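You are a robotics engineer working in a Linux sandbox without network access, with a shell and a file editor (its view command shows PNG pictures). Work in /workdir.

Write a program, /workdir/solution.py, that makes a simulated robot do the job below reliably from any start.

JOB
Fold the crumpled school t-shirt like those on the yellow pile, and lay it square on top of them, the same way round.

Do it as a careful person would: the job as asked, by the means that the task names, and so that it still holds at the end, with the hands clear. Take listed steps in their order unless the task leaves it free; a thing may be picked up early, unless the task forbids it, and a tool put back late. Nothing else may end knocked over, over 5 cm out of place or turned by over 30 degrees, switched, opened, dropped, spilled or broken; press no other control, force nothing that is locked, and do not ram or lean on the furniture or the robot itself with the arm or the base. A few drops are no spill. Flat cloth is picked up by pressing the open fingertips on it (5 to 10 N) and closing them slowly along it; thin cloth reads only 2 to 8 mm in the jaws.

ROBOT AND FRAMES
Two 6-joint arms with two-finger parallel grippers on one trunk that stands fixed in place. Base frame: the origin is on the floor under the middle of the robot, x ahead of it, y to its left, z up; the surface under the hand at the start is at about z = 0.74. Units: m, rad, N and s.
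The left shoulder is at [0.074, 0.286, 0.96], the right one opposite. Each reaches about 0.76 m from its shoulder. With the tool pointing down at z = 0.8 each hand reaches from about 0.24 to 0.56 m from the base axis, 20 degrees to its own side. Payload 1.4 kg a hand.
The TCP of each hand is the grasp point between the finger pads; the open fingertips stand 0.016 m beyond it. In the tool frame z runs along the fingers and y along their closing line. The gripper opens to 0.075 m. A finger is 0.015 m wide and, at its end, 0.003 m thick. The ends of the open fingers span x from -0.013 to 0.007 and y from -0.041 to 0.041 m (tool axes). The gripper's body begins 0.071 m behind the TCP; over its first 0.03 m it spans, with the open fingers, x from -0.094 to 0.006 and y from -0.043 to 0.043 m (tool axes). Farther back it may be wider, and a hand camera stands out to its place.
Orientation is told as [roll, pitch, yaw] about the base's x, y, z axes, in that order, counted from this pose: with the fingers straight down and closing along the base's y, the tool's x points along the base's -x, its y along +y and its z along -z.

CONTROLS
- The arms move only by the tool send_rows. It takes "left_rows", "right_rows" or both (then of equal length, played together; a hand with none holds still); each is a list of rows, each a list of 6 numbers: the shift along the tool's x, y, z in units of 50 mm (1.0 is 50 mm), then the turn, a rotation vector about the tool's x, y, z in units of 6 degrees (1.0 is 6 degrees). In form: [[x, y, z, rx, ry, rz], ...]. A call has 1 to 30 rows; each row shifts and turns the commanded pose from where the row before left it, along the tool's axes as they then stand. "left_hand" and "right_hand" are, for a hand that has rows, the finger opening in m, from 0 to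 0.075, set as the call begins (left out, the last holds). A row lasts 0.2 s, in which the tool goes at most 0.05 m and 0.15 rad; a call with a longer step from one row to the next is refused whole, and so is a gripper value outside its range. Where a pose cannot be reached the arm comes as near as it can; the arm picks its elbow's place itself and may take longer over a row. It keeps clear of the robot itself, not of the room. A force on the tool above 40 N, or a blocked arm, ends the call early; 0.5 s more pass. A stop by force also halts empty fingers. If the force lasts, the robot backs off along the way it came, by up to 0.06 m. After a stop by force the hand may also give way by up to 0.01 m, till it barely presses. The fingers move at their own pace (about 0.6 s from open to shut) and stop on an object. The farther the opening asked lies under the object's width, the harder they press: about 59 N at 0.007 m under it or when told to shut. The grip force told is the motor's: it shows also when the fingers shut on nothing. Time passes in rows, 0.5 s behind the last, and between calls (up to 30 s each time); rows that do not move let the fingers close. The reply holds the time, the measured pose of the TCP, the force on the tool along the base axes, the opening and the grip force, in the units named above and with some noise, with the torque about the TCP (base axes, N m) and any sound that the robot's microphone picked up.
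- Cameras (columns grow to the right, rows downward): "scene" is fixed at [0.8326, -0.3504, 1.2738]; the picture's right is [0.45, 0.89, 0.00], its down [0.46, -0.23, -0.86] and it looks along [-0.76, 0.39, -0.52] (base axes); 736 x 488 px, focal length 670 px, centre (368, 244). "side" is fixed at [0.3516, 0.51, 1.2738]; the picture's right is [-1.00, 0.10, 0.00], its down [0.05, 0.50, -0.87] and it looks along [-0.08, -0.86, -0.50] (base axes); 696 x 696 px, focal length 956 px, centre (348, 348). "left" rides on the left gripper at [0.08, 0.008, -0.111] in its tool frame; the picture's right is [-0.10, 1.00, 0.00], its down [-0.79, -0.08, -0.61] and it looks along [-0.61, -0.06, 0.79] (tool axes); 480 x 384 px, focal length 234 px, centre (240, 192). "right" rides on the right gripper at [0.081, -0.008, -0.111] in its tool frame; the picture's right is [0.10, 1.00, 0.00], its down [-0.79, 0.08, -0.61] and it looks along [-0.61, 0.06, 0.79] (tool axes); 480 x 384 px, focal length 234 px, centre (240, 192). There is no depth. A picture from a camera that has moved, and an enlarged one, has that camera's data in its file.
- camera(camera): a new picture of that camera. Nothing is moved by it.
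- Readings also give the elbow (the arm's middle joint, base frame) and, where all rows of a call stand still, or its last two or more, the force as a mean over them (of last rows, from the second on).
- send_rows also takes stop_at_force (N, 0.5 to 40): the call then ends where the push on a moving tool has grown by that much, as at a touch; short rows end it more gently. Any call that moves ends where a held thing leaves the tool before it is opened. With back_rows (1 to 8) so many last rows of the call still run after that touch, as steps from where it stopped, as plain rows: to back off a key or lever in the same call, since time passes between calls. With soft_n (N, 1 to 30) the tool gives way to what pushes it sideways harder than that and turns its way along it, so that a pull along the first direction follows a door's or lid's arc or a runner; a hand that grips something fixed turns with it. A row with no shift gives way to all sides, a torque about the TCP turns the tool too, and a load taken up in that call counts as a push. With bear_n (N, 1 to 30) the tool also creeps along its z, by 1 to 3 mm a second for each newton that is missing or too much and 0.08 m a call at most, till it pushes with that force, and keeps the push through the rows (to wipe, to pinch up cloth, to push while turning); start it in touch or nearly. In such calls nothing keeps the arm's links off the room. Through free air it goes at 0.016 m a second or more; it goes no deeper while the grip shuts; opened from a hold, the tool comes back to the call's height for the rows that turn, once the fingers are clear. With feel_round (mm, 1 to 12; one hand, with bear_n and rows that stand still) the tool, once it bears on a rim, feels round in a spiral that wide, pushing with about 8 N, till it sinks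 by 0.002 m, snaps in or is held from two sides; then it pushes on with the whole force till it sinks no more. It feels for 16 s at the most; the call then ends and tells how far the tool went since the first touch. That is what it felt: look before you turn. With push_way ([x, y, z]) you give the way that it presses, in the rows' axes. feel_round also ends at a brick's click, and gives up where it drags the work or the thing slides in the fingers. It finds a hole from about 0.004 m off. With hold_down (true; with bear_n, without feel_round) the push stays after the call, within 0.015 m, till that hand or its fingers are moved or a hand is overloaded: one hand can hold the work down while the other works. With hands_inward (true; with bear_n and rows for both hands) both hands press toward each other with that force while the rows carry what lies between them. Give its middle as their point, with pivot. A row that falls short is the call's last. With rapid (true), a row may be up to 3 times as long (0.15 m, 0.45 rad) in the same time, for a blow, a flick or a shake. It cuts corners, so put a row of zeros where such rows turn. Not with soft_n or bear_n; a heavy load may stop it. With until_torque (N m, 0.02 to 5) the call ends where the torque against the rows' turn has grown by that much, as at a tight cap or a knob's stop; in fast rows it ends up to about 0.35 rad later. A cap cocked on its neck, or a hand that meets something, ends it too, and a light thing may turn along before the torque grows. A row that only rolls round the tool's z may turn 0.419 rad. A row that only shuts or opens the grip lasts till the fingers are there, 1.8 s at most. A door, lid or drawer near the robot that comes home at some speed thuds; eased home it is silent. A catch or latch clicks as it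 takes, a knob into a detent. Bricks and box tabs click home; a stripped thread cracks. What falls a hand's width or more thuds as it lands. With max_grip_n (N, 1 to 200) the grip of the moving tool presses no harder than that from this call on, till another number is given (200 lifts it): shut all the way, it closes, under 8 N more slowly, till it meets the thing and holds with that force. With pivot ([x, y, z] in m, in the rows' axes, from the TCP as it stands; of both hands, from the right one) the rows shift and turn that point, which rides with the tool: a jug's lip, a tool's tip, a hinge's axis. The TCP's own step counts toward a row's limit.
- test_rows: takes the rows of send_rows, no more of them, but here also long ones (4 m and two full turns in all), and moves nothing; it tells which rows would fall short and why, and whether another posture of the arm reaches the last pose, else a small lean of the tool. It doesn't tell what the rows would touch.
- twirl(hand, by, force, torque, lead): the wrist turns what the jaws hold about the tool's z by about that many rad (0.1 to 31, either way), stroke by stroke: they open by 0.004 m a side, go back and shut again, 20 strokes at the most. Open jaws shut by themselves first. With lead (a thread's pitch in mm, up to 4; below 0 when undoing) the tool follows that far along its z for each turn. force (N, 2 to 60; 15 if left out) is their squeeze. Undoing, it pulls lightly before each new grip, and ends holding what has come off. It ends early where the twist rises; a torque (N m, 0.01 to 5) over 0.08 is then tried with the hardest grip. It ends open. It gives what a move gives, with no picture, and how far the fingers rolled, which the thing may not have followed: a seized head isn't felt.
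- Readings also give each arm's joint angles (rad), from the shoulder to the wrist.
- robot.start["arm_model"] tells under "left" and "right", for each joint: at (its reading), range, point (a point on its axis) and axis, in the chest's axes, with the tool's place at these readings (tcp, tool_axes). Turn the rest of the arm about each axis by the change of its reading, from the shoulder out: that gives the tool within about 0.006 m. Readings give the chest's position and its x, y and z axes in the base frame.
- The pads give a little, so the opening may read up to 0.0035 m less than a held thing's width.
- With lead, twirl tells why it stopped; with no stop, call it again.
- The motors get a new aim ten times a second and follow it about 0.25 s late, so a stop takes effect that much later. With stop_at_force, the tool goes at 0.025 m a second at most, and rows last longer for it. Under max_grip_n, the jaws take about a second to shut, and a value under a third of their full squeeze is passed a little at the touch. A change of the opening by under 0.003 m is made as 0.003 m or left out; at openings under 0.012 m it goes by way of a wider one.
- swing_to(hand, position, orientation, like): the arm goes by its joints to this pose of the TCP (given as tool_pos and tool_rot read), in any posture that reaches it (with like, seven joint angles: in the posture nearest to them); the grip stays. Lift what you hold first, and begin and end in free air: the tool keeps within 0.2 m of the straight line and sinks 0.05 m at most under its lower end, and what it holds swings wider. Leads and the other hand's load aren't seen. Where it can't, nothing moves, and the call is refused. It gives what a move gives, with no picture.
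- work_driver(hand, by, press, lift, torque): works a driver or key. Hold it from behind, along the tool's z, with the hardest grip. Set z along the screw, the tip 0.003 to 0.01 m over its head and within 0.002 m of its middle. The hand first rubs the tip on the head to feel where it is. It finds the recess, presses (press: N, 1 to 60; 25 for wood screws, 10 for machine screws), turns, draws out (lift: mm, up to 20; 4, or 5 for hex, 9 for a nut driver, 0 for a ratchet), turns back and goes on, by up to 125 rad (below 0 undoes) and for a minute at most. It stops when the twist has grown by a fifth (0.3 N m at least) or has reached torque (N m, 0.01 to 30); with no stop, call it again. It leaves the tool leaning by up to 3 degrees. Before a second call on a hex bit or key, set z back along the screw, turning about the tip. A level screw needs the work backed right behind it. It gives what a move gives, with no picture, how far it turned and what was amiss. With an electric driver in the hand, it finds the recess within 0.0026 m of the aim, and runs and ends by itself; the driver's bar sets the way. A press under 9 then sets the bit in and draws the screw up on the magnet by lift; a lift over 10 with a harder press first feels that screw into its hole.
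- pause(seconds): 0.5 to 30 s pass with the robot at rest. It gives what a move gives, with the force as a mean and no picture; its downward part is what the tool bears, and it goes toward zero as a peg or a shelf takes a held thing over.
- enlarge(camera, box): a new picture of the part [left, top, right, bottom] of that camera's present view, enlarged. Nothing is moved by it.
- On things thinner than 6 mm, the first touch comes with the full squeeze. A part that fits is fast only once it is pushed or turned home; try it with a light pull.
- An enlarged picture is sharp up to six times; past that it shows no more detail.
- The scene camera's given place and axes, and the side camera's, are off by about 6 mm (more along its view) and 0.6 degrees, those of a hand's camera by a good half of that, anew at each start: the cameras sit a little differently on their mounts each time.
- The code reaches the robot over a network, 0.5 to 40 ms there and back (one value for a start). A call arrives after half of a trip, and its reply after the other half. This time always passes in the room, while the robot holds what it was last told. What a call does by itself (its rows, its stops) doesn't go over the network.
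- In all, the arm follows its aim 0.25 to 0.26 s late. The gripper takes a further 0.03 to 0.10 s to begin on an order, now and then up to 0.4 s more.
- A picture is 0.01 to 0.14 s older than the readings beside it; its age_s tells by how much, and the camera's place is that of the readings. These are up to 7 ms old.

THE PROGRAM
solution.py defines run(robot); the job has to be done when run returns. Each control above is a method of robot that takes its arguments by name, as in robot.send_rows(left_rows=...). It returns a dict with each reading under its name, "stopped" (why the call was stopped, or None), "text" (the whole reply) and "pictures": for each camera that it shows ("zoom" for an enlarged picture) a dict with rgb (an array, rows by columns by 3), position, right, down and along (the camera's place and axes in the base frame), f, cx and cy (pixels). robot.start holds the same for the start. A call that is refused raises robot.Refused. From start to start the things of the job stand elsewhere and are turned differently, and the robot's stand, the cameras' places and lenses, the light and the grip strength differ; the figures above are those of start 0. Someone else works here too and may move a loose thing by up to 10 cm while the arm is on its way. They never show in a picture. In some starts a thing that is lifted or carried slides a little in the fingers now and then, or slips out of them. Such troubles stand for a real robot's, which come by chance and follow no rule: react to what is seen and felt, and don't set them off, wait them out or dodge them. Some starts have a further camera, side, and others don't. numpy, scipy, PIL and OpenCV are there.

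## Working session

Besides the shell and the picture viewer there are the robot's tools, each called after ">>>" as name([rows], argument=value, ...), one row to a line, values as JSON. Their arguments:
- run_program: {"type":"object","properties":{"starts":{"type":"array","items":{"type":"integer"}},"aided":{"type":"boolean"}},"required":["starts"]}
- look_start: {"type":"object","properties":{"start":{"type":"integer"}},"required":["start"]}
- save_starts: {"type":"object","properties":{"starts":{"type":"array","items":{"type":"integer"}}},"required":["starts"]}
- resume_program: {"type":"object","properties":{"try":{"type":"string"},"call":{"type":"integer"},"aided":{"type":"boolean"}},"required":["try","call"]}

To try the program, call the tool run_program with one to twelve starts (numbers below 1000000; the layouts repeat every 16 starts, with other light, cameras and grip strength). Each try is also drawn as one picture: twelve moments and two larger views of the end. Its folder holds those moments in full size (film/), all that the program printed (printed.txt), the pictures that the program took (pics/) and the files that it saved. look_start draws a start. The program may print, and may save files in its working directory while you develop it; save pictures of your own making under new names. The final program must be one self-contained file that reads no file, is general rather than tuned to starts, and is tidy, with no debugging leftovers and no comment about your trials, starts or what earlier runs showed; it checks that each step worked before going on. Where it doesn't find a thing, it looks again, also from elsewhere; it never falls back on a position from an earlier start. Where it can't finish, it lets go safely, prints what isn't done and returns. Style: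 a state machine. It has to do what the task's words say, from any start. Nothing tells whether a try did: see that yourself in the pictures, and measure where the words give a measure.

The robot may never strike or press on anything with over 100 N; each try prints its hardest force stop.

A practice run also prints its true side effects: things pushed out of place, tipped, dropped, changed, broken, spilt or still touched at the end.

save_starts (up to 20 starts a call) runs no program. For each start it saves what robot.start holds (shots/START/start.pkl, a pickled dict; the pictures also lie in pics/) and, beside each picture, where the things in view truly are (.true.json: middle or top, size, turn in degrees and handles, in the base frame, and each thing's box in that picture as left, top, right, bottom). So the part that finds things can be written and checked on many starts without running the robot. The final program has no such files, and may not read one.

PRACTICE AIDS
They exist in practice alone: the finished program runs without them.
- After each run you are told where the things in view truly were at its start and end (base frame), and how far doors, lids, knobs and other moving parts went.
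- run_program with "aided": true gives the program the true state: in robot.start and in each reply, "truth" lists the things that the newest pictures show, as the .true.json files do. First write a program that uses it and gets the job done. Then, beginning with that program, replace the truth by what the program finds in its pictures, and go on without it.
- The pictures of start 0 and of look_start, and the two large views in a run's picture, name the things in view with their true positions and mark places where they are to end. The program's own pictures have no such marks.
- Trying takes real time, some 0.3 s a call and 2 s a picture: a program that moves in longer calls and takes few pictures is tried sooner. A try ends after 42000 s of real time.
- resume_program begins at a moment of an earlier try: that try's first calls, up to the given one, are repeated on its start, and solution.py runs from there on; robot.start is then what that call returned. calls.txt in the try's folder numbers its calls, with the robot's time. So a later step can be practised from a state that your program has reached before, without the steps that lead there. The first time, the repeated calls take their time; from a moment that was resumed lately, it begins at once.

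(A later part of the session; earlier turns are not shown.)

```bash
cd /workdir && ls dev dev/src && wc -l dev/src/* && cat dev/src/00_head.py dev/src/10_arm.py
```

```text
dev:
__pycache__
big.py
bot.py
build.py
cal.py
cal_fit.pkl
cal_sets.pkl
calfit.py
devhooks.py
dry.py
dry2.py
dry3.py
dryall.sh
ed.py
exp1.py
exp2.py
exp3.py
exp4.py
exp_cal.py
fake.py
kin.py
last.py
lays.py
layshow.py
lg.sh
maps.py
off.py
replay.py
rollmap.py
rows.py
rp2.py
seq.py
show.py
spreads.py
src
src_v1
src_v2
src_v3
src_v4
src_v5
src_v6
src_v7
src_v7b
src_v8
stockfeat.py
tex.py
util.py

dev/src:
00_head.py
10_arm.py
20_sight.py
25_scene.py
30_move.py
40_shirt.py
50_job.py
    7 dev/src/00_head.py
  293 dev/src/10_arm.py
  253 dev/src/20_sight.py
  221 dev/src/25_scene.py
  403 dev/src/30_move.py
  125 dev/src/40_shirt.py
  540 dev/src/50_job.py
 1842 total
"""Folds a crumpled t-shirt like those on the pile, and lays it square on top of them.

The hand cameras map the table and tell the arms' errors. The shirt is opened out by hanging it from its corners,
and laid flat with its badge up. Both sides are tucked beneath it and the lower half is rolled under; the packet
is slid into line with the pile and drawn up onto it. After every step the shirt is looked at again, and the shape
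that it is found in decides which state comes next.
"""
import collections
import copy
import itertools
import re

import cv2
import numpy as np
from scipy import ndimage, optimize
from scipy.spatial import distance
from scipy.spatial.transform import Rotation, Slerp

# ---------------------------------------------------------------- the arms

TABLE = 0.74
SIDE = {'left': 1.0, 'right': -1.0}
OTHER = {'left': 'right', 'right': 'left'}
UP = np.array([0.0, 0.0, 1.0])
DOWN = np.diag([-1.0, 1.0, -1.0])
UPPER, FORE, FORE_BEND, WRIST, HAND, HAND_OFFSET = 0.264, 0.2522, 0.240, 0.0739, 0.1665, 0.0436
LIMITS = np.array([[-2.0, -1.536, 0.0, -1.536, -1.536, -2.059], [2.0, 2.059, 2.75, 1.536, 1.536, 2.059]])
FINGERTIP = np.array([-0.003, 0.0, 0.016])
HAND_CAMERA = np.array([0.08, 0.0, -0.111])
SHELF = np.array([[-0.15, -0.445, 0.79], [0.172, 0.445, 0.872]])
OPEN = 0.075
# Spheres round the arm: link (the tool, the wrist, the forearm, the upper arm), centre in its axes, radius.
BALLS = np.array([(0, x, side * y, z, radius) for x, y, z, radius in (
    (-0.02, 0.014, 0.02, 0.008), (0.005, 0.041, 0.01, 0.007), (-0.008, 0.067, -0.053, 0.007), (-0.087, 0.06, -0.06, 0.007),
    (-0.045, 0.022, -0.075, 0.028)) for side in (1, -1)] + [(link, x, 0, z, radius) for link, x, z, radius in (
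        (0, -0.099, -0.08, 0.007), (0, -0.046, -0.143, 0.031), (0, -0.047, -0.172, 0.033), (0, 0.005, -0.122, 0.013),
        (0, 0.033, -0.119, 0.013), (0, 0.061, -0.117, 0.013), (0, 0.087, -0.117, 0.018),
        (1, -0.068, 0.081, 0.035), (1, -0.067, 0.049, 0.032), (1, -0.005, 0.015, 0.047),
        (2, -0.007, 0.252, 0.048), (2, 0, 0.206, 0.038), (2, -0.01, 0.155, 0.033), (2, -0.012, 0.11, 0.03),
        (2, -0.045, 0.036, 0.077), (2, -0.019, 0, 0.065), (3, 0.011, 0.22, 0.044), (3, 0.015, 0.155, 0.033),
        (3, 0, 0.105, 0.041), (3, 0, 0.04, 0.048), (3, -0.008, -0.022, 0.062))])
FINGERS, GRIPPER, WHOLE_HAND, UPPER_ARM = slice(4), slice(17), slice(20), slice(26, None)
CLEARANCE = 0.008
# Spread of the arm's errors: six joint zeros, the wrist's give under the gripper's weight, the camera's mount.
ERROR_SPREAD = np.r_[np.radians([0.5, 0.25, 0.25, 2.7, 1.5, 2.1, 0.45]), [0.003] * 3, np.radians([0.28] * 3)]
MID_REACH = np.array([0.45, 0.3, 0.9])


def unit(v):
    v = np.asarray(v, float)
    return v / np.maximum(np.linalg.norm(v, axis=-1, keepdims=True), 1e-9)


def dot(a, b):
    return (a * b).sum(-1)


def heading(angle):
    return np.stack([np.cos(angle), np.sin(angle)], -1)


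def bearing(v):
    return np.arctan2(v[..., 1], v[..., 0])


def across(v):
    return np.stack([-v[..., 1], v[..., 0]], -1)


def wrap(angle, period=2 * np.pi):
    return (angle + period / 2) % period - period / 2


def at(xy, z):
    xy = np.asarray(xy, float)[..., :2]
    return np.concatenate([xy, np.broadcast_to(np.asarray(z, float), xy.shape[:-1])[..., None]], -1)


def turn(vector):
    vector = np.asarray(vector, float)
    return Rotation.from_rotvec(vector.reshape(-1, 3)).as_matrix().reshape(vector.shape + (3,))


def shoulder_axis(hand):
    return np.array([0.06, 0.3 * SIDE[hand], 0.96])


def posed(yaw, lean=(0.0, 0.0)):
    """Fingers down and turned by yaw, then swung by the length of lean towards its direction."""
    yaw = np.asarray(yaw, float)
    return turn(at(-across(np.asarray(lean, float)), 0.0)) @ turn(yaw[..., None] * UP) @ DOWN


def forward(hand, q):
    """Tool place and axes for joint angles, with the joints' places and axes."""
    out, side = at(heading(q[..., 0]), 0.0), at(across(heading(q[..., 0])), 0.0)

    def link(angle):
        return np.sin(angle)[..., None] * out + np.cos(angle)[..., None] * UP

    pitch = q[..., 1:4].sum(-1)
    base = shoulder_axis(hand) + 0 * out
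    shoulder = base + 0.02 * out
    elbow = shoulder + UPPER * link(q[..., 1])
    wrist = elbow + FORE * link(q[..., 1] + q[..., 2] - FORE_BEND)
    centre = wrist + WRIST * link(pitch)
    hinge = link(pitch + np.pi / 2)
    z = np.cos(q[..., 4:5]) * link(pitch) + np.sin(q[..., 4:5]) * side
    x = np.cos(q[..., 5:6]) * hinge + np.sin(q[..., 5:6]) * np.cross(z, hinge)
    places = np.stack([base, shoulder, elbow, wrist, centre, centre], -2)
    axes = np.stack([UP + 0 * out, side, side, side, hinge, z], -2)
    return centre + HAND * z + HAND_OFFSET * x, np.stack([x, np.cross(z, x), z], -1), places, axes


def inverse(hand, p, R):
    """Joint angles for a tool pose, and how far they stay inside the arm's range."""
    x, z = R[..., 0], R[..., 2]
    w = p - HAND * z - HAND_OFFSET * x - shoulder_axis(hand)
    swing = bearing(w)
    out, side = at(heading(swing), 0.0), at(across(heading(swing)), 0.0)
    pitch = wrap(np.arctan2(dot(z, out), z[..., 2]) - 2.2) + 2.2
    r = np.hypot(w[..., 0], w[..., 1]) - 0.02 - WRIST * np.sin(pitch)
    h = w[..., 2] - WRIST * np.cos(pitch)
    span = np.hypot(r, h)
    bend = np.arccos(np.clip((span ** 2 - UPPER ** 2 - FORE ** 2) / (2 * UPPER * FORE), -1, 1))
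    shoulder = np.arctan2(r, h) - np.arctan2(FORE * np.sin(bend), UPPER + FORE * np.cos(bend))
    hinge = np.cos(pitch)[..., None] * out - np.sin(pitch)[..., None] * UP
    q = np.stack([swing, shoulder, bend + FORE_BEND, pitch - shoulder - bend - FORE_BEND,
                  np.arcsin(np.clip(dot(z, side), -1, 1)), np.arctan2(dot(np.cross(hinge, x), z), dot(hinge, x))], -1)
    inside = np.minimum(q - LIMITS[0], LIMITS[1] - q).min(-1)
    return q, np.minimum(inside, 10 * (UPPER + FORE - span))


def balls(hand, q):
    """Centres of the spheres that enclose the arm."""
    p, R, places, axes = forward(hand, q)
    parts, side = [p[..., None, :] + BALLS[GRIPPER, 1:4] @ np.swapaxes(R, -1, -2)], axes[..., 1:2, :]
    for link in (1, 2, 3):
        start, own = places[..., 4 - link, None, :], BALLS[BALLS[:, 0] == link]
        way = unit(places[..., 5 - link, None, :] - start)
        parts.append(start + own[:, 1:2] * np.cross(side, way) + own[:, 3:4] * way)
    return np.concatenate(parts, -2)


def gap_between(one, two, these=slice(None), those=slice(None)):
    """The least distance between these spheres of one arm and those of another."""
    one, two = one[..., these, :].astype(np.float32), two[..., those, :].astype(np.float32)
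    squares = dot(one, one)[..., None] + dot(two, two)[..., None, :] - 2 * one @ np.swapaxes(two, -1, -2)
    return ((np.sqrt(np.abs(squares)) - BALLS[those, 4].astype(np.float32)).min(-1) - BALLS[these, 4]).min(-1)


def own_gap(hand, q, relief):
    """Least distance of the hand from the shelf, the mast, its own upper arm, and what a map of heights holds."""
    centres = balls(hand, q)
    near, size = centres[..., WHOLE_HAND, :], BALLS[WHOLE_HAND, 4]
    shelf = np.linalg.norm(np.maximum(np.maximum(SHELF[0] - near, near - SHELF[1]), 0), axis=-1) - size
    mast = np.linalg.norm(centres[..., :2] - [-0.03, 0.0], axis=-1) - BALLS[:, 4] - 0.03
    ground = near[..., 2] - size - ROOM.sample(relief, near, 0) - 0.004
    ground[..., FINGERS] += 0.06
    arm = gap_between(centres, centres, GRIPPER, UPPER_ARM)
    return np.minimum(np.minimum(shelf.min(-1), mast.min(-1)), np.minimum(ground.min(-1), arm))


def shelf_distance(xy):
    return np.linalg.norm(np.maximum(np.maximum(SHELF[0, :2] - xy, xy - SHELF[1, :2]), 0), axis=-1)


def strain(hand, tips):
    """How hard fingertip places are for a hand: nothing when they are easy, and steeply rising beyond its reach."""
    radius, height = np.linalg.norm(tips[..., :2] - shoulder_axis(hand)[:2], axis=-1), tips[..., 2] - TABLE
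    farthest = np.interp(height, [0, 0.05, 0.1, 0.3, 0.45, 0.6], [0.68, 0.72, 0.75, 0.76, 0.72, 0.62])
    faults = (radius - farthest, np.interp(height, [0.3, 0.5], [0.18, 0.225]) - radius,
              np.interp(height, [0.1, 0.3], [0.065, 0.035]) - shelf_distance(tips[..., :2]))
    return (radius - np.clip(radius, 0.3, 0.5)) ** 2 + 10 * np.maximum(faults, 0).sum(0)


def crowding(tips):
    """How near each hand's fingertips come to the line of the other arm."""
    total = 0
    for hand in SIDE:
        base = shoulder_axis(hand)[:2]
        arm, other = tips[hand][..., :2] - base, tips[OTHER[hand]][..., :2] - base
        gap = np.linalg.norm(other - arm * np.clip(dot(other, arm) / dot(arm, arm), 0, 1)[..., None], axis=-1)
        total = total + 15 * np.maximum(0.22 - gap, 0) ** 2
    return total


def route_strain(tips):
    """How hard it is for both hands to go through their places together."""
    return (crowding(tips) + sum(strain(hand, places) for hand, places in tips.items())).sum(-1)


def crease_strain(ends, leans=(-0.14, -0.1, -0.05, 0, 0.05, 0.1, 0.14)):
    """How hard it is to pinch the ends of a crease, where the wrists may stand off along it only, by these lengths."""
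    total = route_strain(ends)
    for hand, tip in ends.items():
        reach, away = tip[..., :2] - shoulder_axis(hand)[:2], unit(tip - ends[OTHER[hand]])[..., :2]
        costs = [5 * np.maximum(np.linalg.norm(reach + lean * away, axis=-1) - 0.47, 0) + 12 * lean ** 2 for lean in leans]
        total = total + np.min(costs, 0).sum(-1)
    return total


def joint_effects(hand, p, R):
    """How an error of each joint, and the wrist's give, shift and turn the tool."""
    _, _, places, axes = forward(hand, inverse(hand, p, R)[0])
    effects = np.concatenate([np.cross(axes, p[..., None, :] - places), axes], -1)
    lever = places[..., 4, :] + 0.047 * R[..., 2] - places[..., 3, :]
    torque = dot(axes[..., 3, :], np.cross(lever, -11.8 * UP))
    return np.concatenate([effects, effects[..., 3:4, :] * torque[..., None, None]], -2)


def error_basis(hand, p, R):
    """How each of the arm's errors shifts and turns the tool (or its camera); at mid reach its place reads true."""
    joints = joint_effects(hand, p, R)
    joints[..., :3] -= joint_effects(hand, MID_REACH * [1, SIDE[hand], 1], DOWN)[:, :3]
    tool = np.swapaxes(R, -1, -2)
    mount = np.concatenate([np.concatenate([tool, 0 * tool], -1),
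                            np.concatenate([np.cross(tool, -(R @ HAND_CAMERA)[..., None, :]), tool], -1)], -2)
    return np.swapaxes(np.concatenate([joints, mount], -2), -1, -2)


class Arm:
    """One arm: its commanded pose, and the map between poses as read and true fingertip poses."""

    def __init__(self, hand, reading):
        self.hand = hand
        self.errors = np.zeros(len(ERROR_SPREAD))
        self.note(reading)
        self.aim = self.read
        self.unsure = True
        self.holding = False
        self.white = None
        self.relief = np.full(ROOM.shape, TABLE)

    def note(self, reading):
        angles = reading[self.hand + '_tool_rot']
        self.read = np.array(reading[self.hand + '_tool_pos']), Rotation.from_euler('xyz', angles).as_matrix() @ DOWN
        self.width, self.push = reading[self.hand + '_width'], reading[self.hand + '_force'][2]

    def _offset(self, p, R):
        return error_basis(self.hand, p, R)[..., :7] @ self.errors[:7]

    def true(self, p, R):
        d = self._offset(p, R)
        R = turn(d[..., 3:]) @ R
        return p + d[..., :3] + R @ FINGERTIP, R

    def command(self, tip, R):
        p = tip - R @ FINGERTIP
        aim = p, R
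        for _ in range(2):
            d = self._offset(*aim)
            aim = p - d[..., :3], turn(-d[..., 3:]) @ R
        return aim

    def solve(self, tip, R):
        """Joint angles for true fingertip poses and their slack: below zero a pose cannot be taken."""
        tip, R = np.broadcast_arrays(tip[..., None], R)
        q, inside = inverse(self.hand, *self.command(tip[..., 0], R))
        inside = np.minimum(inside, LIMITS[1, 3] - q[..., 3] - 0.06 / np.maximum(q[..., 2] - FORE_BEND, 0.25))
        return q, np.minimum(inside - 0.05, 10 * own_gap(self.hand, q, self.relief))

    @property
    def pose(self):
        return self.true(*self.aim)

    @property
    def tip(self):
        return self.true(*self.read)[0]

    @property
    def joints(self):
        return inverse(self.hand, *self.aim)[0]

    @property
    def balls(self):
        return balls(self.hand, self.joints)

    def axes_along(self, first, tips, yaws, tilts, firm, other):
        """Tool axes for a path: in reach, clear of the other arm, steady, near these yaws and tilts."""
        leans, shares = np.radians(np.r_[-20:91:10, -15:31:15, -15:31:15]), np.repeat([0, 0.5, 1], [12, 4, 4])
        outward = unit(tips[:, :2] - shoulder_axis(self.hand)[:2])
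        turns = np.repeat(np.radians(np.arange(-120, 121, 15)), len(leans))
        leans = np.tile(shares[:, None] * tilts[:, None] + leans[:, None] * outward[:, None], (len(turns) // len(leans), 1))
        options = posed(yaws[:, None] + turns, leans)
        joints, slack = self.solve(tips[:, None], options)
        costs = 100 * np.maximum(0.02 - slack, 0) + 0.3 * ((leans - tilts[:, None]) ** 2).sum(-1) + firm * turns ** 2
        if other is not None:
            near = slack > -0.05
            gaps = gap_between(balls(self.hand, joints[near]), np.broadcast_to(other, (len(tips),) + other.shape[-2:])[near.nonzero()[0]])
            costs[near] += 10 * np.maximum(0.025 - gaps, 0) + 300 * np.maximum(CLEARANCE - gaps, 0)
        totals, before, choices = np.zeros(1), self.solve(tips[0], first)[0][None], []
        for q, cost in zip(joints, costs):
            steps = totals[:, None] + distance.cdist(before[:, 3:], q[:, 3:], 'sqeuclidean')
            choices.append(steps.argmin(0))
            totals, before = steps.min(0) + cost, q
        picks = [totals.argmin()]
        for choice in choices[:0:-1]:
            picks.append(choice[picks[-1]])
        return options[np.arange(len(tips)), picks[::-1]]
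```

```bash
cd /workdir && cat dev/src/30_move.py
```

```text
# ---------------------------------------------------------------- moving

# The radius of gyration of the folded shirt.
GYRATION = 0.08
PARKED = {hand: np.array([0.25 * side, 0.0, 1.75, 1.35, 0.0, 0.0]) for hand, side in SIDE.items()}


class Setback(Exception):
    """A step did not work out; the job lets go and takes stock anew."""


class Hands:
    """Moves both arms along true fingertip poses and takes their pictures."""

    def __init__(self, robot):
        self.robot = robot
        self.arms = {hand: Arm(hand, robot.start) for hand in SIDE}
        self.lookouts, self.bundle, self.time = {}, None, 0.0

    def __getitem__(self, hand):
        return self.arms[hand]

    def send(self, aims, grip=None, touching=False, **options):
        """Play commanded poses, one a row, and check the hold; returns how many were played up to one that fell short."""
        length = len(next(iter(aims.values()))[0])
        for first in range(0, length, 30):
            call = dict(options)
            for hand, (places, axes) in aims.items():
                arm = self.arms[hand]
                p = np.r_[[arm.aim[0]], places[first:first + 30]]
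                R = np.r_[[arm.aim[1]], axes[first:first + 30]]
                shifts = np.einsum('nji,nj->ni', R[:-1], np.diff(p, axis=0)) / 0.05
                turns = Rotation.from_matrix(np.swapaxes(R[:-1], 1, 2) @ R[1:]).as_rotvec() / np.radians(6)
                call[hand + '_rows'] = np.hstack([shifts, turns]).tolist()
                if grip and hand in grip:
                    call[hand + '_hand'] = float(grip[hand])
                    arm.holding &= grip[hand] == 0
            try:
                reply = self.robot.send_rows(**call)
            except self.robot.Refused as refusal:
                raise Setback('a move was refused: %s' % refusal)
            self.time = reply['time']
            for hand, (places, axes) in aims.items():
                self.arms[hand].aim = places[:first + 30][-1], axes[:first + 30][-1]
            for arm in self.arms.values():
                arm.note(reply)
            short = re.search(r'row (\d+)', ' '.join(note for name, note in reply.items() if 'out of reach' in name))
            self.trace_call(call, reply)  # DEV
            if short or reply['stopped'] or first + 30 >= length:
                for hand in aims:
                    self._follow(self.arms[hand], bool(short or reply['stopped']), touching)
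            for arm in self.arms.values():
                if arm.holding and arm.width < 0.0006:
                    arm.holding = False
                    raise Setback('the shirt slipped from the fingers')
            if reply['stopped']:
                raise Setback('a move was stopped: %s' % reply['stopped'])
            if short:
                return first + int(short[1])
        return length

    @staticmethod
    def _follow(arm, cut_short, touching):
        """Keep the commanded pose in step with the robot's, which a stop or a push shifts."""
        if touching and not cut_short:
            arm.unsure = True
            return
        share = 1.0 if cut_short or arm.unsure else 0.4
        lag = Rotation.from_matrix(arm.read[1] @ arm.aim[1].T).as_rotvec()
        arm.aim = arm.aim[0] + share * (arm.read[0] - arm.aim[0]), turn(share * lag) @ arm.aim[1]
        arm.unsure = cut_short

    def play(self, aims, step=0.048, swing=0.145, hold=0, skips=4, **options):
        """Follow commanded poses, equally many for each hand, at an even pace; a few that fall short are skipped."""
        paths, costs = {}, []
        for hand, (places, axes) in aims.items():
            aim = self.arms[hand].aim
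            paths[hand] = places, turns = np.r_[[aim[0]], places], Rotation.from_matrix(np.r_[[aim[1]], axes])
            costs += [np.linalg.norm(np.diff(places, axis=0), axis=1) / step,
                      (turns[:-1].inv() * turns[1:]).magnitude() / swing]
        clock = np.r_[0, np.cumsum(np.max(costs, 0) + 1e-6)]
        ticks = np.r_[np.linspace(0, clock[-1], int(np.ceil(clock[-1])) + 1)[1:], [clock[-1]] * hold]
        rows = {hand: (np.stack([np.interp(ticks, clock, column) for column in places.T], -1), Slerp(clock, turns)(ticks).as_matrix())
                for hand, (places, turns) in paths.items()}
        done = self.send(rows, **options)
        if done < len(ticks) - hold:
            if not skips:
                raise Setback('a move fell short')
            onwards = min(done + 1, len(ticks) - 1)
            self.play({hand: (places[onwards:], axes[onwards:]) for hand, (places, axes) in rows.items()},
                      step, swing, hold, skips - 1, **options)

    def glide(self, paths, **options):
        """Follow true fingertip poses."""
        self.play({hand: self.arms[hand].command(np.reshape(tips, (-1, 3)), np.reshape(axes, (-1, 3, 3)))
                   for hand, (tips, axes) in paths.items()}, **options)

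    def stay(self, hands, rows=1, **options):
        self.send({hand: tuple(np.repeat(part[None], rows, 0) for part in self.arms[hand].aim) for hand in hands}, **options)

    def course(self, hand, points, turns, tilts, firm, other):
        """Fingertip poses from the present one through points; the tool is to turn and tilt as given."""
        pose = self.arms[hand].pose
        points = np.r_[[pose[0]], np.reshape(points, (-1, 3))]
        shares = np.linspace(0, 1, len(points))[1:]
        yaw, tilt = yaw_and_lean(pose[1])
        turns = np.r_[0, turns * shares if np.isscalar(turns) else turns]
        tilts = np.r_[[tilt], np.broadcast_to(tilts, (len(shares), 2))]
        marks = np.linspace(0, len(shares), 3 * len(shares) + 1)[1:]
        path = np.stack([np.interp(marks, np.arange(len(points)), column) for column in np.c_[points, turns, tilts].T], -1)
        return path[:, :3], self.arms[hand].axes_along(pose[1], path[:, :3], yaw + path[:, 3], path[:, 4:], firm, other)

    def carry(self, routes, turns=0.0, tilts=(0.0, 0.0), firm=0.3, leans=None, **options):
        """Take the fingertips through points, turning the tools and tilting them from their leans, as far as the reach allows."""
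        paths, order = {}, list(routes)
        for hand in order + order[:-1]:
            other = self.arms[OTHER[hand]]
            body = None if other.hand in routes else other.balls
            if other.hand in paths:
                body = balls(other.hand, other.solve(*paths[other.hand])[0])
            wanted = tilts + leans[hand] if leans else tilts
            paths[hand] = self.course(hand, routes[hand], turns, wanted, firm, body)
        self.glide(paths, **options)

    def hang(self, goals, shares=(0.05, 0.35, 0.75, 1), rises=(0.25, 0.6, 0.9, 1)):
        """Lift the shirt with both hands to two places, never drawing them farther apart than at either end."""
        tips = {hand: arm.tip for hand, arm in self.arms.items()}
        middle, line = (tips['left'] + tips['right']) / 2, (tips['left'] - tips['right'])[:2]
        new_middle, new_line = (goals['left'] + goals['right']) / 2, (goals['left'] - goals['right'])[:2]
        swing = wrap(bearing(new_line) - np.pi / 2) - wrap(bearing(line) - np.pi / 2)
        shares, rises = np.array(shares), np.array(rises)
        halves = (np.linalg.norm(line) * (1 - shares) + np.linalg.norm(new_line) * shares) / 2
        centres = middle[:2] + shares[:, None] * (new_middle - middle)[:2]
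        offsets = halves[:, None] * heading(bearing(line) + shares * swing)
        self.carry({hand: at(centres + side * offsets, tips[hand][2] + rises * (goals[hand][2] - tips[hand][2]))
                    for hand, side in SIDE.items()}, swing * shares, firm=0.05)

    def lay_crease(self, routes, out, tilt=0.6, leans=None):
        """Bring a held crease down along routes, tilt it outwards, and leave it with a stroke that lays its ridge flat."""
        tilts = -out * np.minimum(np.linspace(0, tilt + 0.2, len(routes['left'])), tilt)[:, None]
        self.carry(routes, tilts=tilts, firm=6, leans=leans, step=0.04)
        self.stay(routes, grip={hand: 0.025 for hand in routes}, touching=True)
        self.carry({hand: route[-1] + at(np.outer([0.02, 0.025], out), [0.012, 0.09]) for hand, route in routes.items()},
                   tilts=tilts[-1], firm=2, leans=leans, step=0.04)

    def stretch(self, longest):
        """Draw the hands apart step by step till the cloth holds them back; returns the length between them."""
        left, right = self.arms['left'], self.arms['right']
        line = unit(left.tip - right.tip)
        lag = 0.0
        while lag < 0.014 and np.linalg.norm(left.tip - right.tip) < longest:
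            self.carry({hand: self.arms[hand].pose[0] + 0.018 * side * line for hand, side in SIDE.items()}, touching=True)
            lag = (left.aim[0] - left.read[0] - right.aim[0] + right.read[0]) @ line
        left.unsure = right.unsure = False
        return np.linalg.norm(left.tip - right.tip) - 0.3 * lag

    def travel(self, goals, **options):
        """Go by the joints to joint angles, on the shortest of several ways that keeps the arms clear."""
        now = {hand: arm.joints for hand, arm in self.arms.items()}
        last = {**now, **goals}
        free = [hand for hand in SIDE if not self.arms[hand].holding]
        parked = {**now, **{hand: PARKED[hand] for hand in free}}

        def aside(posture, swing, lift):
            return {hand: q + np.array([swing * SIDE[hand], -lift, 0, lift / 2, 0, 0]) * (hand in free)
                    for hand, q in posture.items()}

        def legs(one, two):
            return [[two]] + [[{**one, hand: two[hand]}, two] for hand in SIDE]

        plans = legs(now, last) + [out + back for out in legs(now, parked) for back in legs(parked, last)]
        for detour in ((0.15, 0), (0.4, 0), (0, 0.25), (0.3, 0.25)):
            leave, come = aside(now, *detour), aside(last, *detour)
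            plans += [[leave, last], [come, last], [leave, come, last]]
        cost, aims = min((self._passage([now] + plan) for plan in plans), key=cheapest)
        if cost > 9:  # DEV
            self.trace('travel cost', round(cost, 1))  # DEV
        self.play({hand: aim for hand, aim in aims.items() if hand in goals or np.ptp(aim[0], axis=0).max() > 0.01},
                  step=0.07, swing=0.26, rapid=True, **options)

    def _passage(self, postures):
        """The cost of going through postures of both arms without sinking low, and the commanded poses on the way."""
        shares, aims, ways, faults = np.linspace(0, 1, 17)[:, None], {}, {}, 0
        for hand, arm in self.arms.items():
            q = np.concatenate([one[hand] + shares * (two[hand] - one[hand]) for one, two in zip(postures, postures[1:])])
            places, axes = forward(hand, q)[:2]
            places[:, 2] = np.maximum(places[:, 2], min(places[0, 2], places[-1, 2], TABLE + 0.18))
            aims[hand], (ways[hand], inside) = (places[1:], axes[1:]), inverse(hand, places, axes)
            faults += shortfall(np.minimum(own_gap(hand, ways[hand], arm.relief), inside / 10), 0.002)
        gaps = gap_between(*(balls(hand, ways[hand]) for hand in SIDE))
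        length = np.abs(np.diff(np.hstack(list(ways.values())), axis=0)).max(1).sum()
        return length + 1500 * (faults + shortfall(gaps, CLEARANCE)) + 100 * shortfall(gaps, 0.025), aims

    def stand_aside(self, hands):
        """Park empty hands high up before their own shoulders."""
        self.rise(hands)
        self.travel({hand: PARKED[hand] for hand in hands})

    def rise(self, hands, height=TABLE + 0.11, **options):
        """Lift hands straight out of the cloth."""
        low = [hand for hand in hands if self.arms[hand].pose[0][2] < height - 0.01]
        if low:
            self.carry({hand: at(self.arms[hand].pose[0], height) for hand in low}, **options)

    def let_go(self, hands, opening=0.03):
        if hands:
            self.stay(hands, grip={hand: opening for hand in hands}, touching=True)
            self.rise(hands)

    def view(self, hand):
        view = View(hand, self.robot.camera(camera=hand)['pictures'][hand], self.arms)
        if self.arms[hand].white is not None:
            view.classify(self.arms[hand].white)
        return view

    def _lookouts(self, hand):
        """Many high postures of an arm, with the place and axes of its camera."""
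        if hand not in self.lookouts:
            q = np.random.default_rng(0).uniform([-1.1, -0.5, 0.6, 0.9, -0.6, -1.95], [1.1, 0.9, 1.9, 1.46, 0.6, 1.95],
                                                 (9000, 6))
            p, R = forward(hand, q)[:2]
            good = (p[:, 2] > TABLE + 0.2) & (R[:, 2, 2] < -0.7) & (np.abs(p[:, 1]) < 0.66)
            good &= own_gap(hand, q, self.arms[hand].relief) > 0.02
            side = SIDE[hand]
            axes = np.array([[-0.1 * side, 0.995, 0], [-0.785, -0.079 * side, -0.615], [-0.612, -0.061 * side, 0.789]])
            self.lookouts[hand] = q[good], p[good] + R[good] @ HAND_CAMERA, axes @ np.swapaxes(R[good], 1, 2)
        return self.lookouts[hand]

    def _best_lookout(self, hand, points, known, other, taken, focus):
        """The posture whose picture adds the most to what is known of these points, and shows all those in focus."""
        def gain(shown):
            return np.maximum(shown - known, 0).mean(1) + 0.3 * shown[:, focus].min(1, initial=1)

        q, places, axes = self._lookouts(hand)
        rays = points - places[:, None]
        local = rays @ np.swapaxes(axes, 1, 2)
        cells = np.clip(local[..., :2] / np.maximum(local[..., 2:], 1e-3) * [SIDE[hand], 1] * 50 + 60, 0, 119).astype(int)
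        clear = np.zeros((120, 120), np.uint8)
        clear[23:98, 13:108] = 1
        cv2.fillPoly(clear, [(GRIPPER_OUTLINE * 50 + 60).astype(np.int32)], 0)
        quality = grown(clear, -3)[cells[..., 1], cells[..., 0]] * (0.4 - 0.6 * unit(rays)[..., 2] ** 3)
        effort = np.abs(q - self.arms[hand].joints).max(1)
        for view in taken:
            effort += 10 * (np.linalg.norm(places - view.lens.position, axis=1) < 0.1)
        order = np.argsort(0.03 * effort - gain(quality))[:150]
        ways, room = unit(rays[order]), other - places[order, None]
        hidden = (np.linalg.norm(np.cross(ways[:, :, None], room[:, None]), axis=-1) < BALLS[:, 4] + 0.025).any(-1)
        quality = quality[order] * ~hidden
        score = gain(quality) - 0.03 * effort[order]
        score += 10 * np.minimum(gap_between(balls(hand, q[order]), other) - 0.04, 0)
        return q[order[np.argmax(score)]], quality[np.argmax(score)]

    def look(self, points, hands=tuple(SIDE), rounds=3, least=1):
        """Views from empty hands that together show these points; where several are asked for, each shows their middle."""
        self.rise(hands)
        known, views = np.zeros(len(points)), []
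        focus = np.linalg.norm(points - points.mean(0), axis=1) < 0.08 * (least > 1)
        for _ in range(rounds):
            goals, expected = {}, known
            for hand in sorted(hands, key=lambda name: -SIDE[name] * points[:, 1].mean()):
                other = OTHER[hand]
                if other in goals:
                    body = balls(other, goals[other])
                elif other in hands:
                    body = balls(other, PARKED[other])
                else:
                    body = self.arms[other].balls
                goals[hand], quality = self._best_lookout(hand, points, 0.8 * expected, body, views, focus)
                expected = np.maximum(expected, quality)
            self.travel(goals, grip={hand: OPEN for hand in hands}, hold=3)
            for view in map(self.view, hands):
                views.append(view)
                shown = ndimage.map_coordinates(view.clear, view.lens.project(points)[:, ::-1].T, order=0)
                known = np.maximum(known, shown * (0.4 - 0.6 * unit(points - view.lens.position)[:, 2] ** 3))
            if (known > 0.45).mean() >= 0.97 and len(views) >= least:
                break
        self.bundle.add(views)
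        return views

    def pinch_poses(self, hand, spot, closing, slant, goal, turning, onwards):
        """Tool axes that reach a spot with level fingertips, their joint angles (as read, then true) and costs; the best first.

        The tool is to turn by so much on its way to a goal, or else to go onwards by a list of (shift, tilt).
        """
        yaws = np.radians(np.arange(0, 360, 15)) + bearing(closing)
        yaws, leans = (a.ravel() for a in np.meshgrid(yaws, np.radians(np.arange(-45, 46, 5))))
        R = posed(yaws, heading(yaws) * leans[:, None])
        cost = 1.5 * leans ** 2 + (wrap(yaws + np.pi / 2 - bearing(closing), np.pi) / slant) ** 2
        useful = (cost < 20) & (inverse(hand, at(spot, TABLE + 0.05), R)[1] > -0.3)
        R, cost = R[useful], cost[useful]
        shifts, tilts = map(np.array, zip((0 * UP, (0, 0)), (0.07 * UP, (0, 0)), *onwards))
        tips, axes = at(spot, TABLE) + shifts, turn(at(-across(tilts), 0.0)) @ R[:, None]
        q, slack = self.arms[hand].solve(tips, axes)
        base = shoulder_axis(hand)[:2]
        roll = q[:, 0, 5] - turning + (0 if goal is None else bearing(goal[:2] - base) - bearing(spot - base))
        cost += 0.05 * (q[:, 0, 5] ** 2 + roll ** 2) + 5 * np.maximum(np.abs(roll) - 1.9, 0) - 4 * np.clip(slack, -0.5, 0).sum(1)
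        order = np.argsort(cost)
        order = order[slack[order, :2].min(1) > 0][:40]
        true = inverse(hand, tips - axes[order] @ FINGERTIP, axes[order])[0]
        return R[order], np.concatenate([q[order], true], 1), cost[order]

    def choose(self, grips, slant=0.6, goals=None, turning=0.0, onwards=()):
        """The best (spot, tool axes) for one or both hands at their (spot, way inwards), and the cost."""
        axes, joints, costs = zip(*(self.pinch_poses(hand, spot, across(inward), slant, goals and goals[hand], turning, onwards)
                                    for hand, (spot, inward) in grips.items()))
        total = costs[0]
        if len(grips) > 1:
            one, two = grips
            gaps = gap_between(balls(one, joints[0][:, None]), balls(two, joints[1][None]))
            total = costs[0][:, None] + costs[1] + 120 * np.maximum(0.032 - gaps.min(-1), 0)
            total[gaps[..., :2].min(-1) < CLEARANCE] = np.inf
        if not np.isfinite(total).any():
            return None, np.inf
        picks = np.unravel_index(total.argmin(), total.shape)
        return {hand: (grips[hand][0], own[pick]) for hand, own, pick in zip(grips, axes, picks)}, total.min()

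    def press(self, grasps, opening, force, z=TABLE, top=0.025):
        """Bring open fingertips over each (spot, axes), and press them on the cloth."""
        self.rise(list(grasps), z + 0.07)
        above = {hand: self.arms[hand].solve(at(spot, z + 0.07), R)[0] for hand, (spot, R) in grasps.items()}
        idle = [hand for hand in SIDE if hand not in grasps and not self.arms[hand].holding]
        if idle:
            above[idle[0]] = PARKED[idle[0]]
        self.travel(above, grip={hand: opening for hand in grasps})
        self.bear(grasps, force, z, top)

    def bear(self, grasps, force, z, top):
        """Come down from the top of the cloth to a height, and bear on it till the push shows."""
        self.glide({hand: ([at(spot, z + top), at(spot, z + 0.004)], [R, R]) for hand, (spot, R) in grasps.items()},
                   step=0.025, touching=True)
        for _ in range(3):
            self.stay(grasps, 2, bear_n=force, touching=True)
            if min(self.arms[hand].push for hand in grasps) > 0.6 * force:
                break
        for hand in grasps:
            arm = self.arms[hand]
            arm.aim = at(arm.aim[0], arm.read[0][2] - 0.001 * force), arm.aim[1]

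    def pinch(self, grasps, centre, opening=0.04, top=0.025):
        """Press open fingertips on the cloth and close them along it; an empty hand tries again, harder and farther in."""
        if grasps is None:
            raise Setback('the shirt is out of reach')
        self.press(grasps, opening, 6, TABLE, top)
        for last in (False, True):
            self.stay(grasps, grip={hand: 0.0 for hand in grasps}, max_grip_n=50, touching=True)
            for hand in grasps:
                self.arms[hand].holding = self.arms[hand].width > 0.0008
            grasps = {hand: (spot + 0.007 * unit(centre - spot), R) for hand, (spot, R) in grasps.items() if not self.arms[hand].holding}
            if not grasps:
                return
            if last:
                raise Setback('the fingers shut on nothing')
            self.glide({hand: (at(spot, TABLE + top), R) for hand, (spot, R) in grasps.items()}, hold=2,
                       grip={hand: opening for hand in grasps})
            self.bear(grasps, 9, TABLE, top)

    def level_axes(self, hand, tips, turns, left):
        """Tool axes that keep both fingertips level through as many points as they can, turning so; and their cost.

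        It costs what is given in left to stop at a point.
        """
        yaws, leans = np.radians(np.arange(0, 360, 10))[:, None, None] + turns[:, None], np.radians(np.arange(-48, 49, 4))
        R = posed(yaws + 0 * leans, heading(yaws) * leans[:, None])
        q, slack = self.arms[hand].solve(tips[:, None], R)
        slack[:, 0] = np.minimum(slack[:, 0], self.arms[hand].solve(tips[0] + 0.06 * UP, R[:, 0])[1])
        costs = np.where(slack > 0, 0.5 * leans ** 2 + 0.03 * q[..., 5] ** 2 + 2 * np.maximum(0.1 - slack, 0), np.inf)
        totals = np.maximum.accumulate(costs.min(2), 1) + left
        yaw, last = np.unravel_index(totals.argmin(), totals.shape)
        return R[yaw, np.arange(len(tips)), costs[yaw].argmin(1)][:last + 1], totals.min()

    def shove(self, frames, z, force):
        """Press one open hand on the packet and slide it through frames; returns the last that the hand gets to."""
        turns, options = np.unwrap([frames[0].angle_to(frame) for frame in frames]), []
        left = np.linalg.norm([frames[-1].origin - frame.origin for frame in frames], axis=1) + 0.1 * np.abs(turns[-1] - turns)
        shift = frames[0].local(frames[-1].origin)
        lever = -GYRATION ** 2 * turns[-1] * across(shift) / (shift @ shift + 1e-5)
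        for hand, offset in itertools.product(SIDE, (0, 0.02, 0.04, 0.06)):
            hold = np.clip(lever + offset * unit(frames[-1].local(shoulder_axis(hand))), (-0.065, -0.042), (0.05, 0.042))
            tips = at([frame.place(hold) for frame in frames], z)
            stops = 10 * left + (left > 0) + 2 * (left > 0.8 * left[0]) + offset * (3 + 60 * (left[0] - left))
            axes, cost = self.level_axes(hand, tips, turns, stops)
            options.append((cost, hand, tips[:len(axes)], axes))
        cost, hand, tips, axes = min(options, key=cheapest)
        self.trace('shove', hand, round(cost, 2), len(tips), len(frames), np.r_[yaw_and_lean(axes[0])], np.r_[yaw_and_lean(axes[-1])], 'hold', frames[0].local(tips[0]), tips[-1], round(turns[-1], 2), shift)  # DEV
        if len(tips) < 2:
            raise Setback('the folded shirt is out of reach')
        self.press({hand: (tips[0, :2], axes[0])}, OPEN, force, z, 0.035)
        sunk = self.arms[hand].pose[0][2] - z
        self.glide({hand: (tips[1:] + sunk * UP, axes[1:])}, step=0.03, swing=0.12, bear_n=force, touching=True)
        self.rise([hand], z + 0.11, firm=2)
        return frames[len(tips) - 1]


def shortfall(gaps, wanted):
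    """By how much the gaps on a way fall below what is wanted, and below those at its ends."""
    return max(min(wanted, gaps[0], gaps[-1]) - gaps.min(), 0)


def yaw_and_lean(R):
    """The yaw and lean from which posed gives these tool axes."""
    lean = unit(R[:2, 2]) * np.arctan2(np.linalg.norm(R[:2, 2]), -R[2, 2])
    return bearing(-(turn(at(across(lean), 0.0)) @ R)[:, 0]), lean
```

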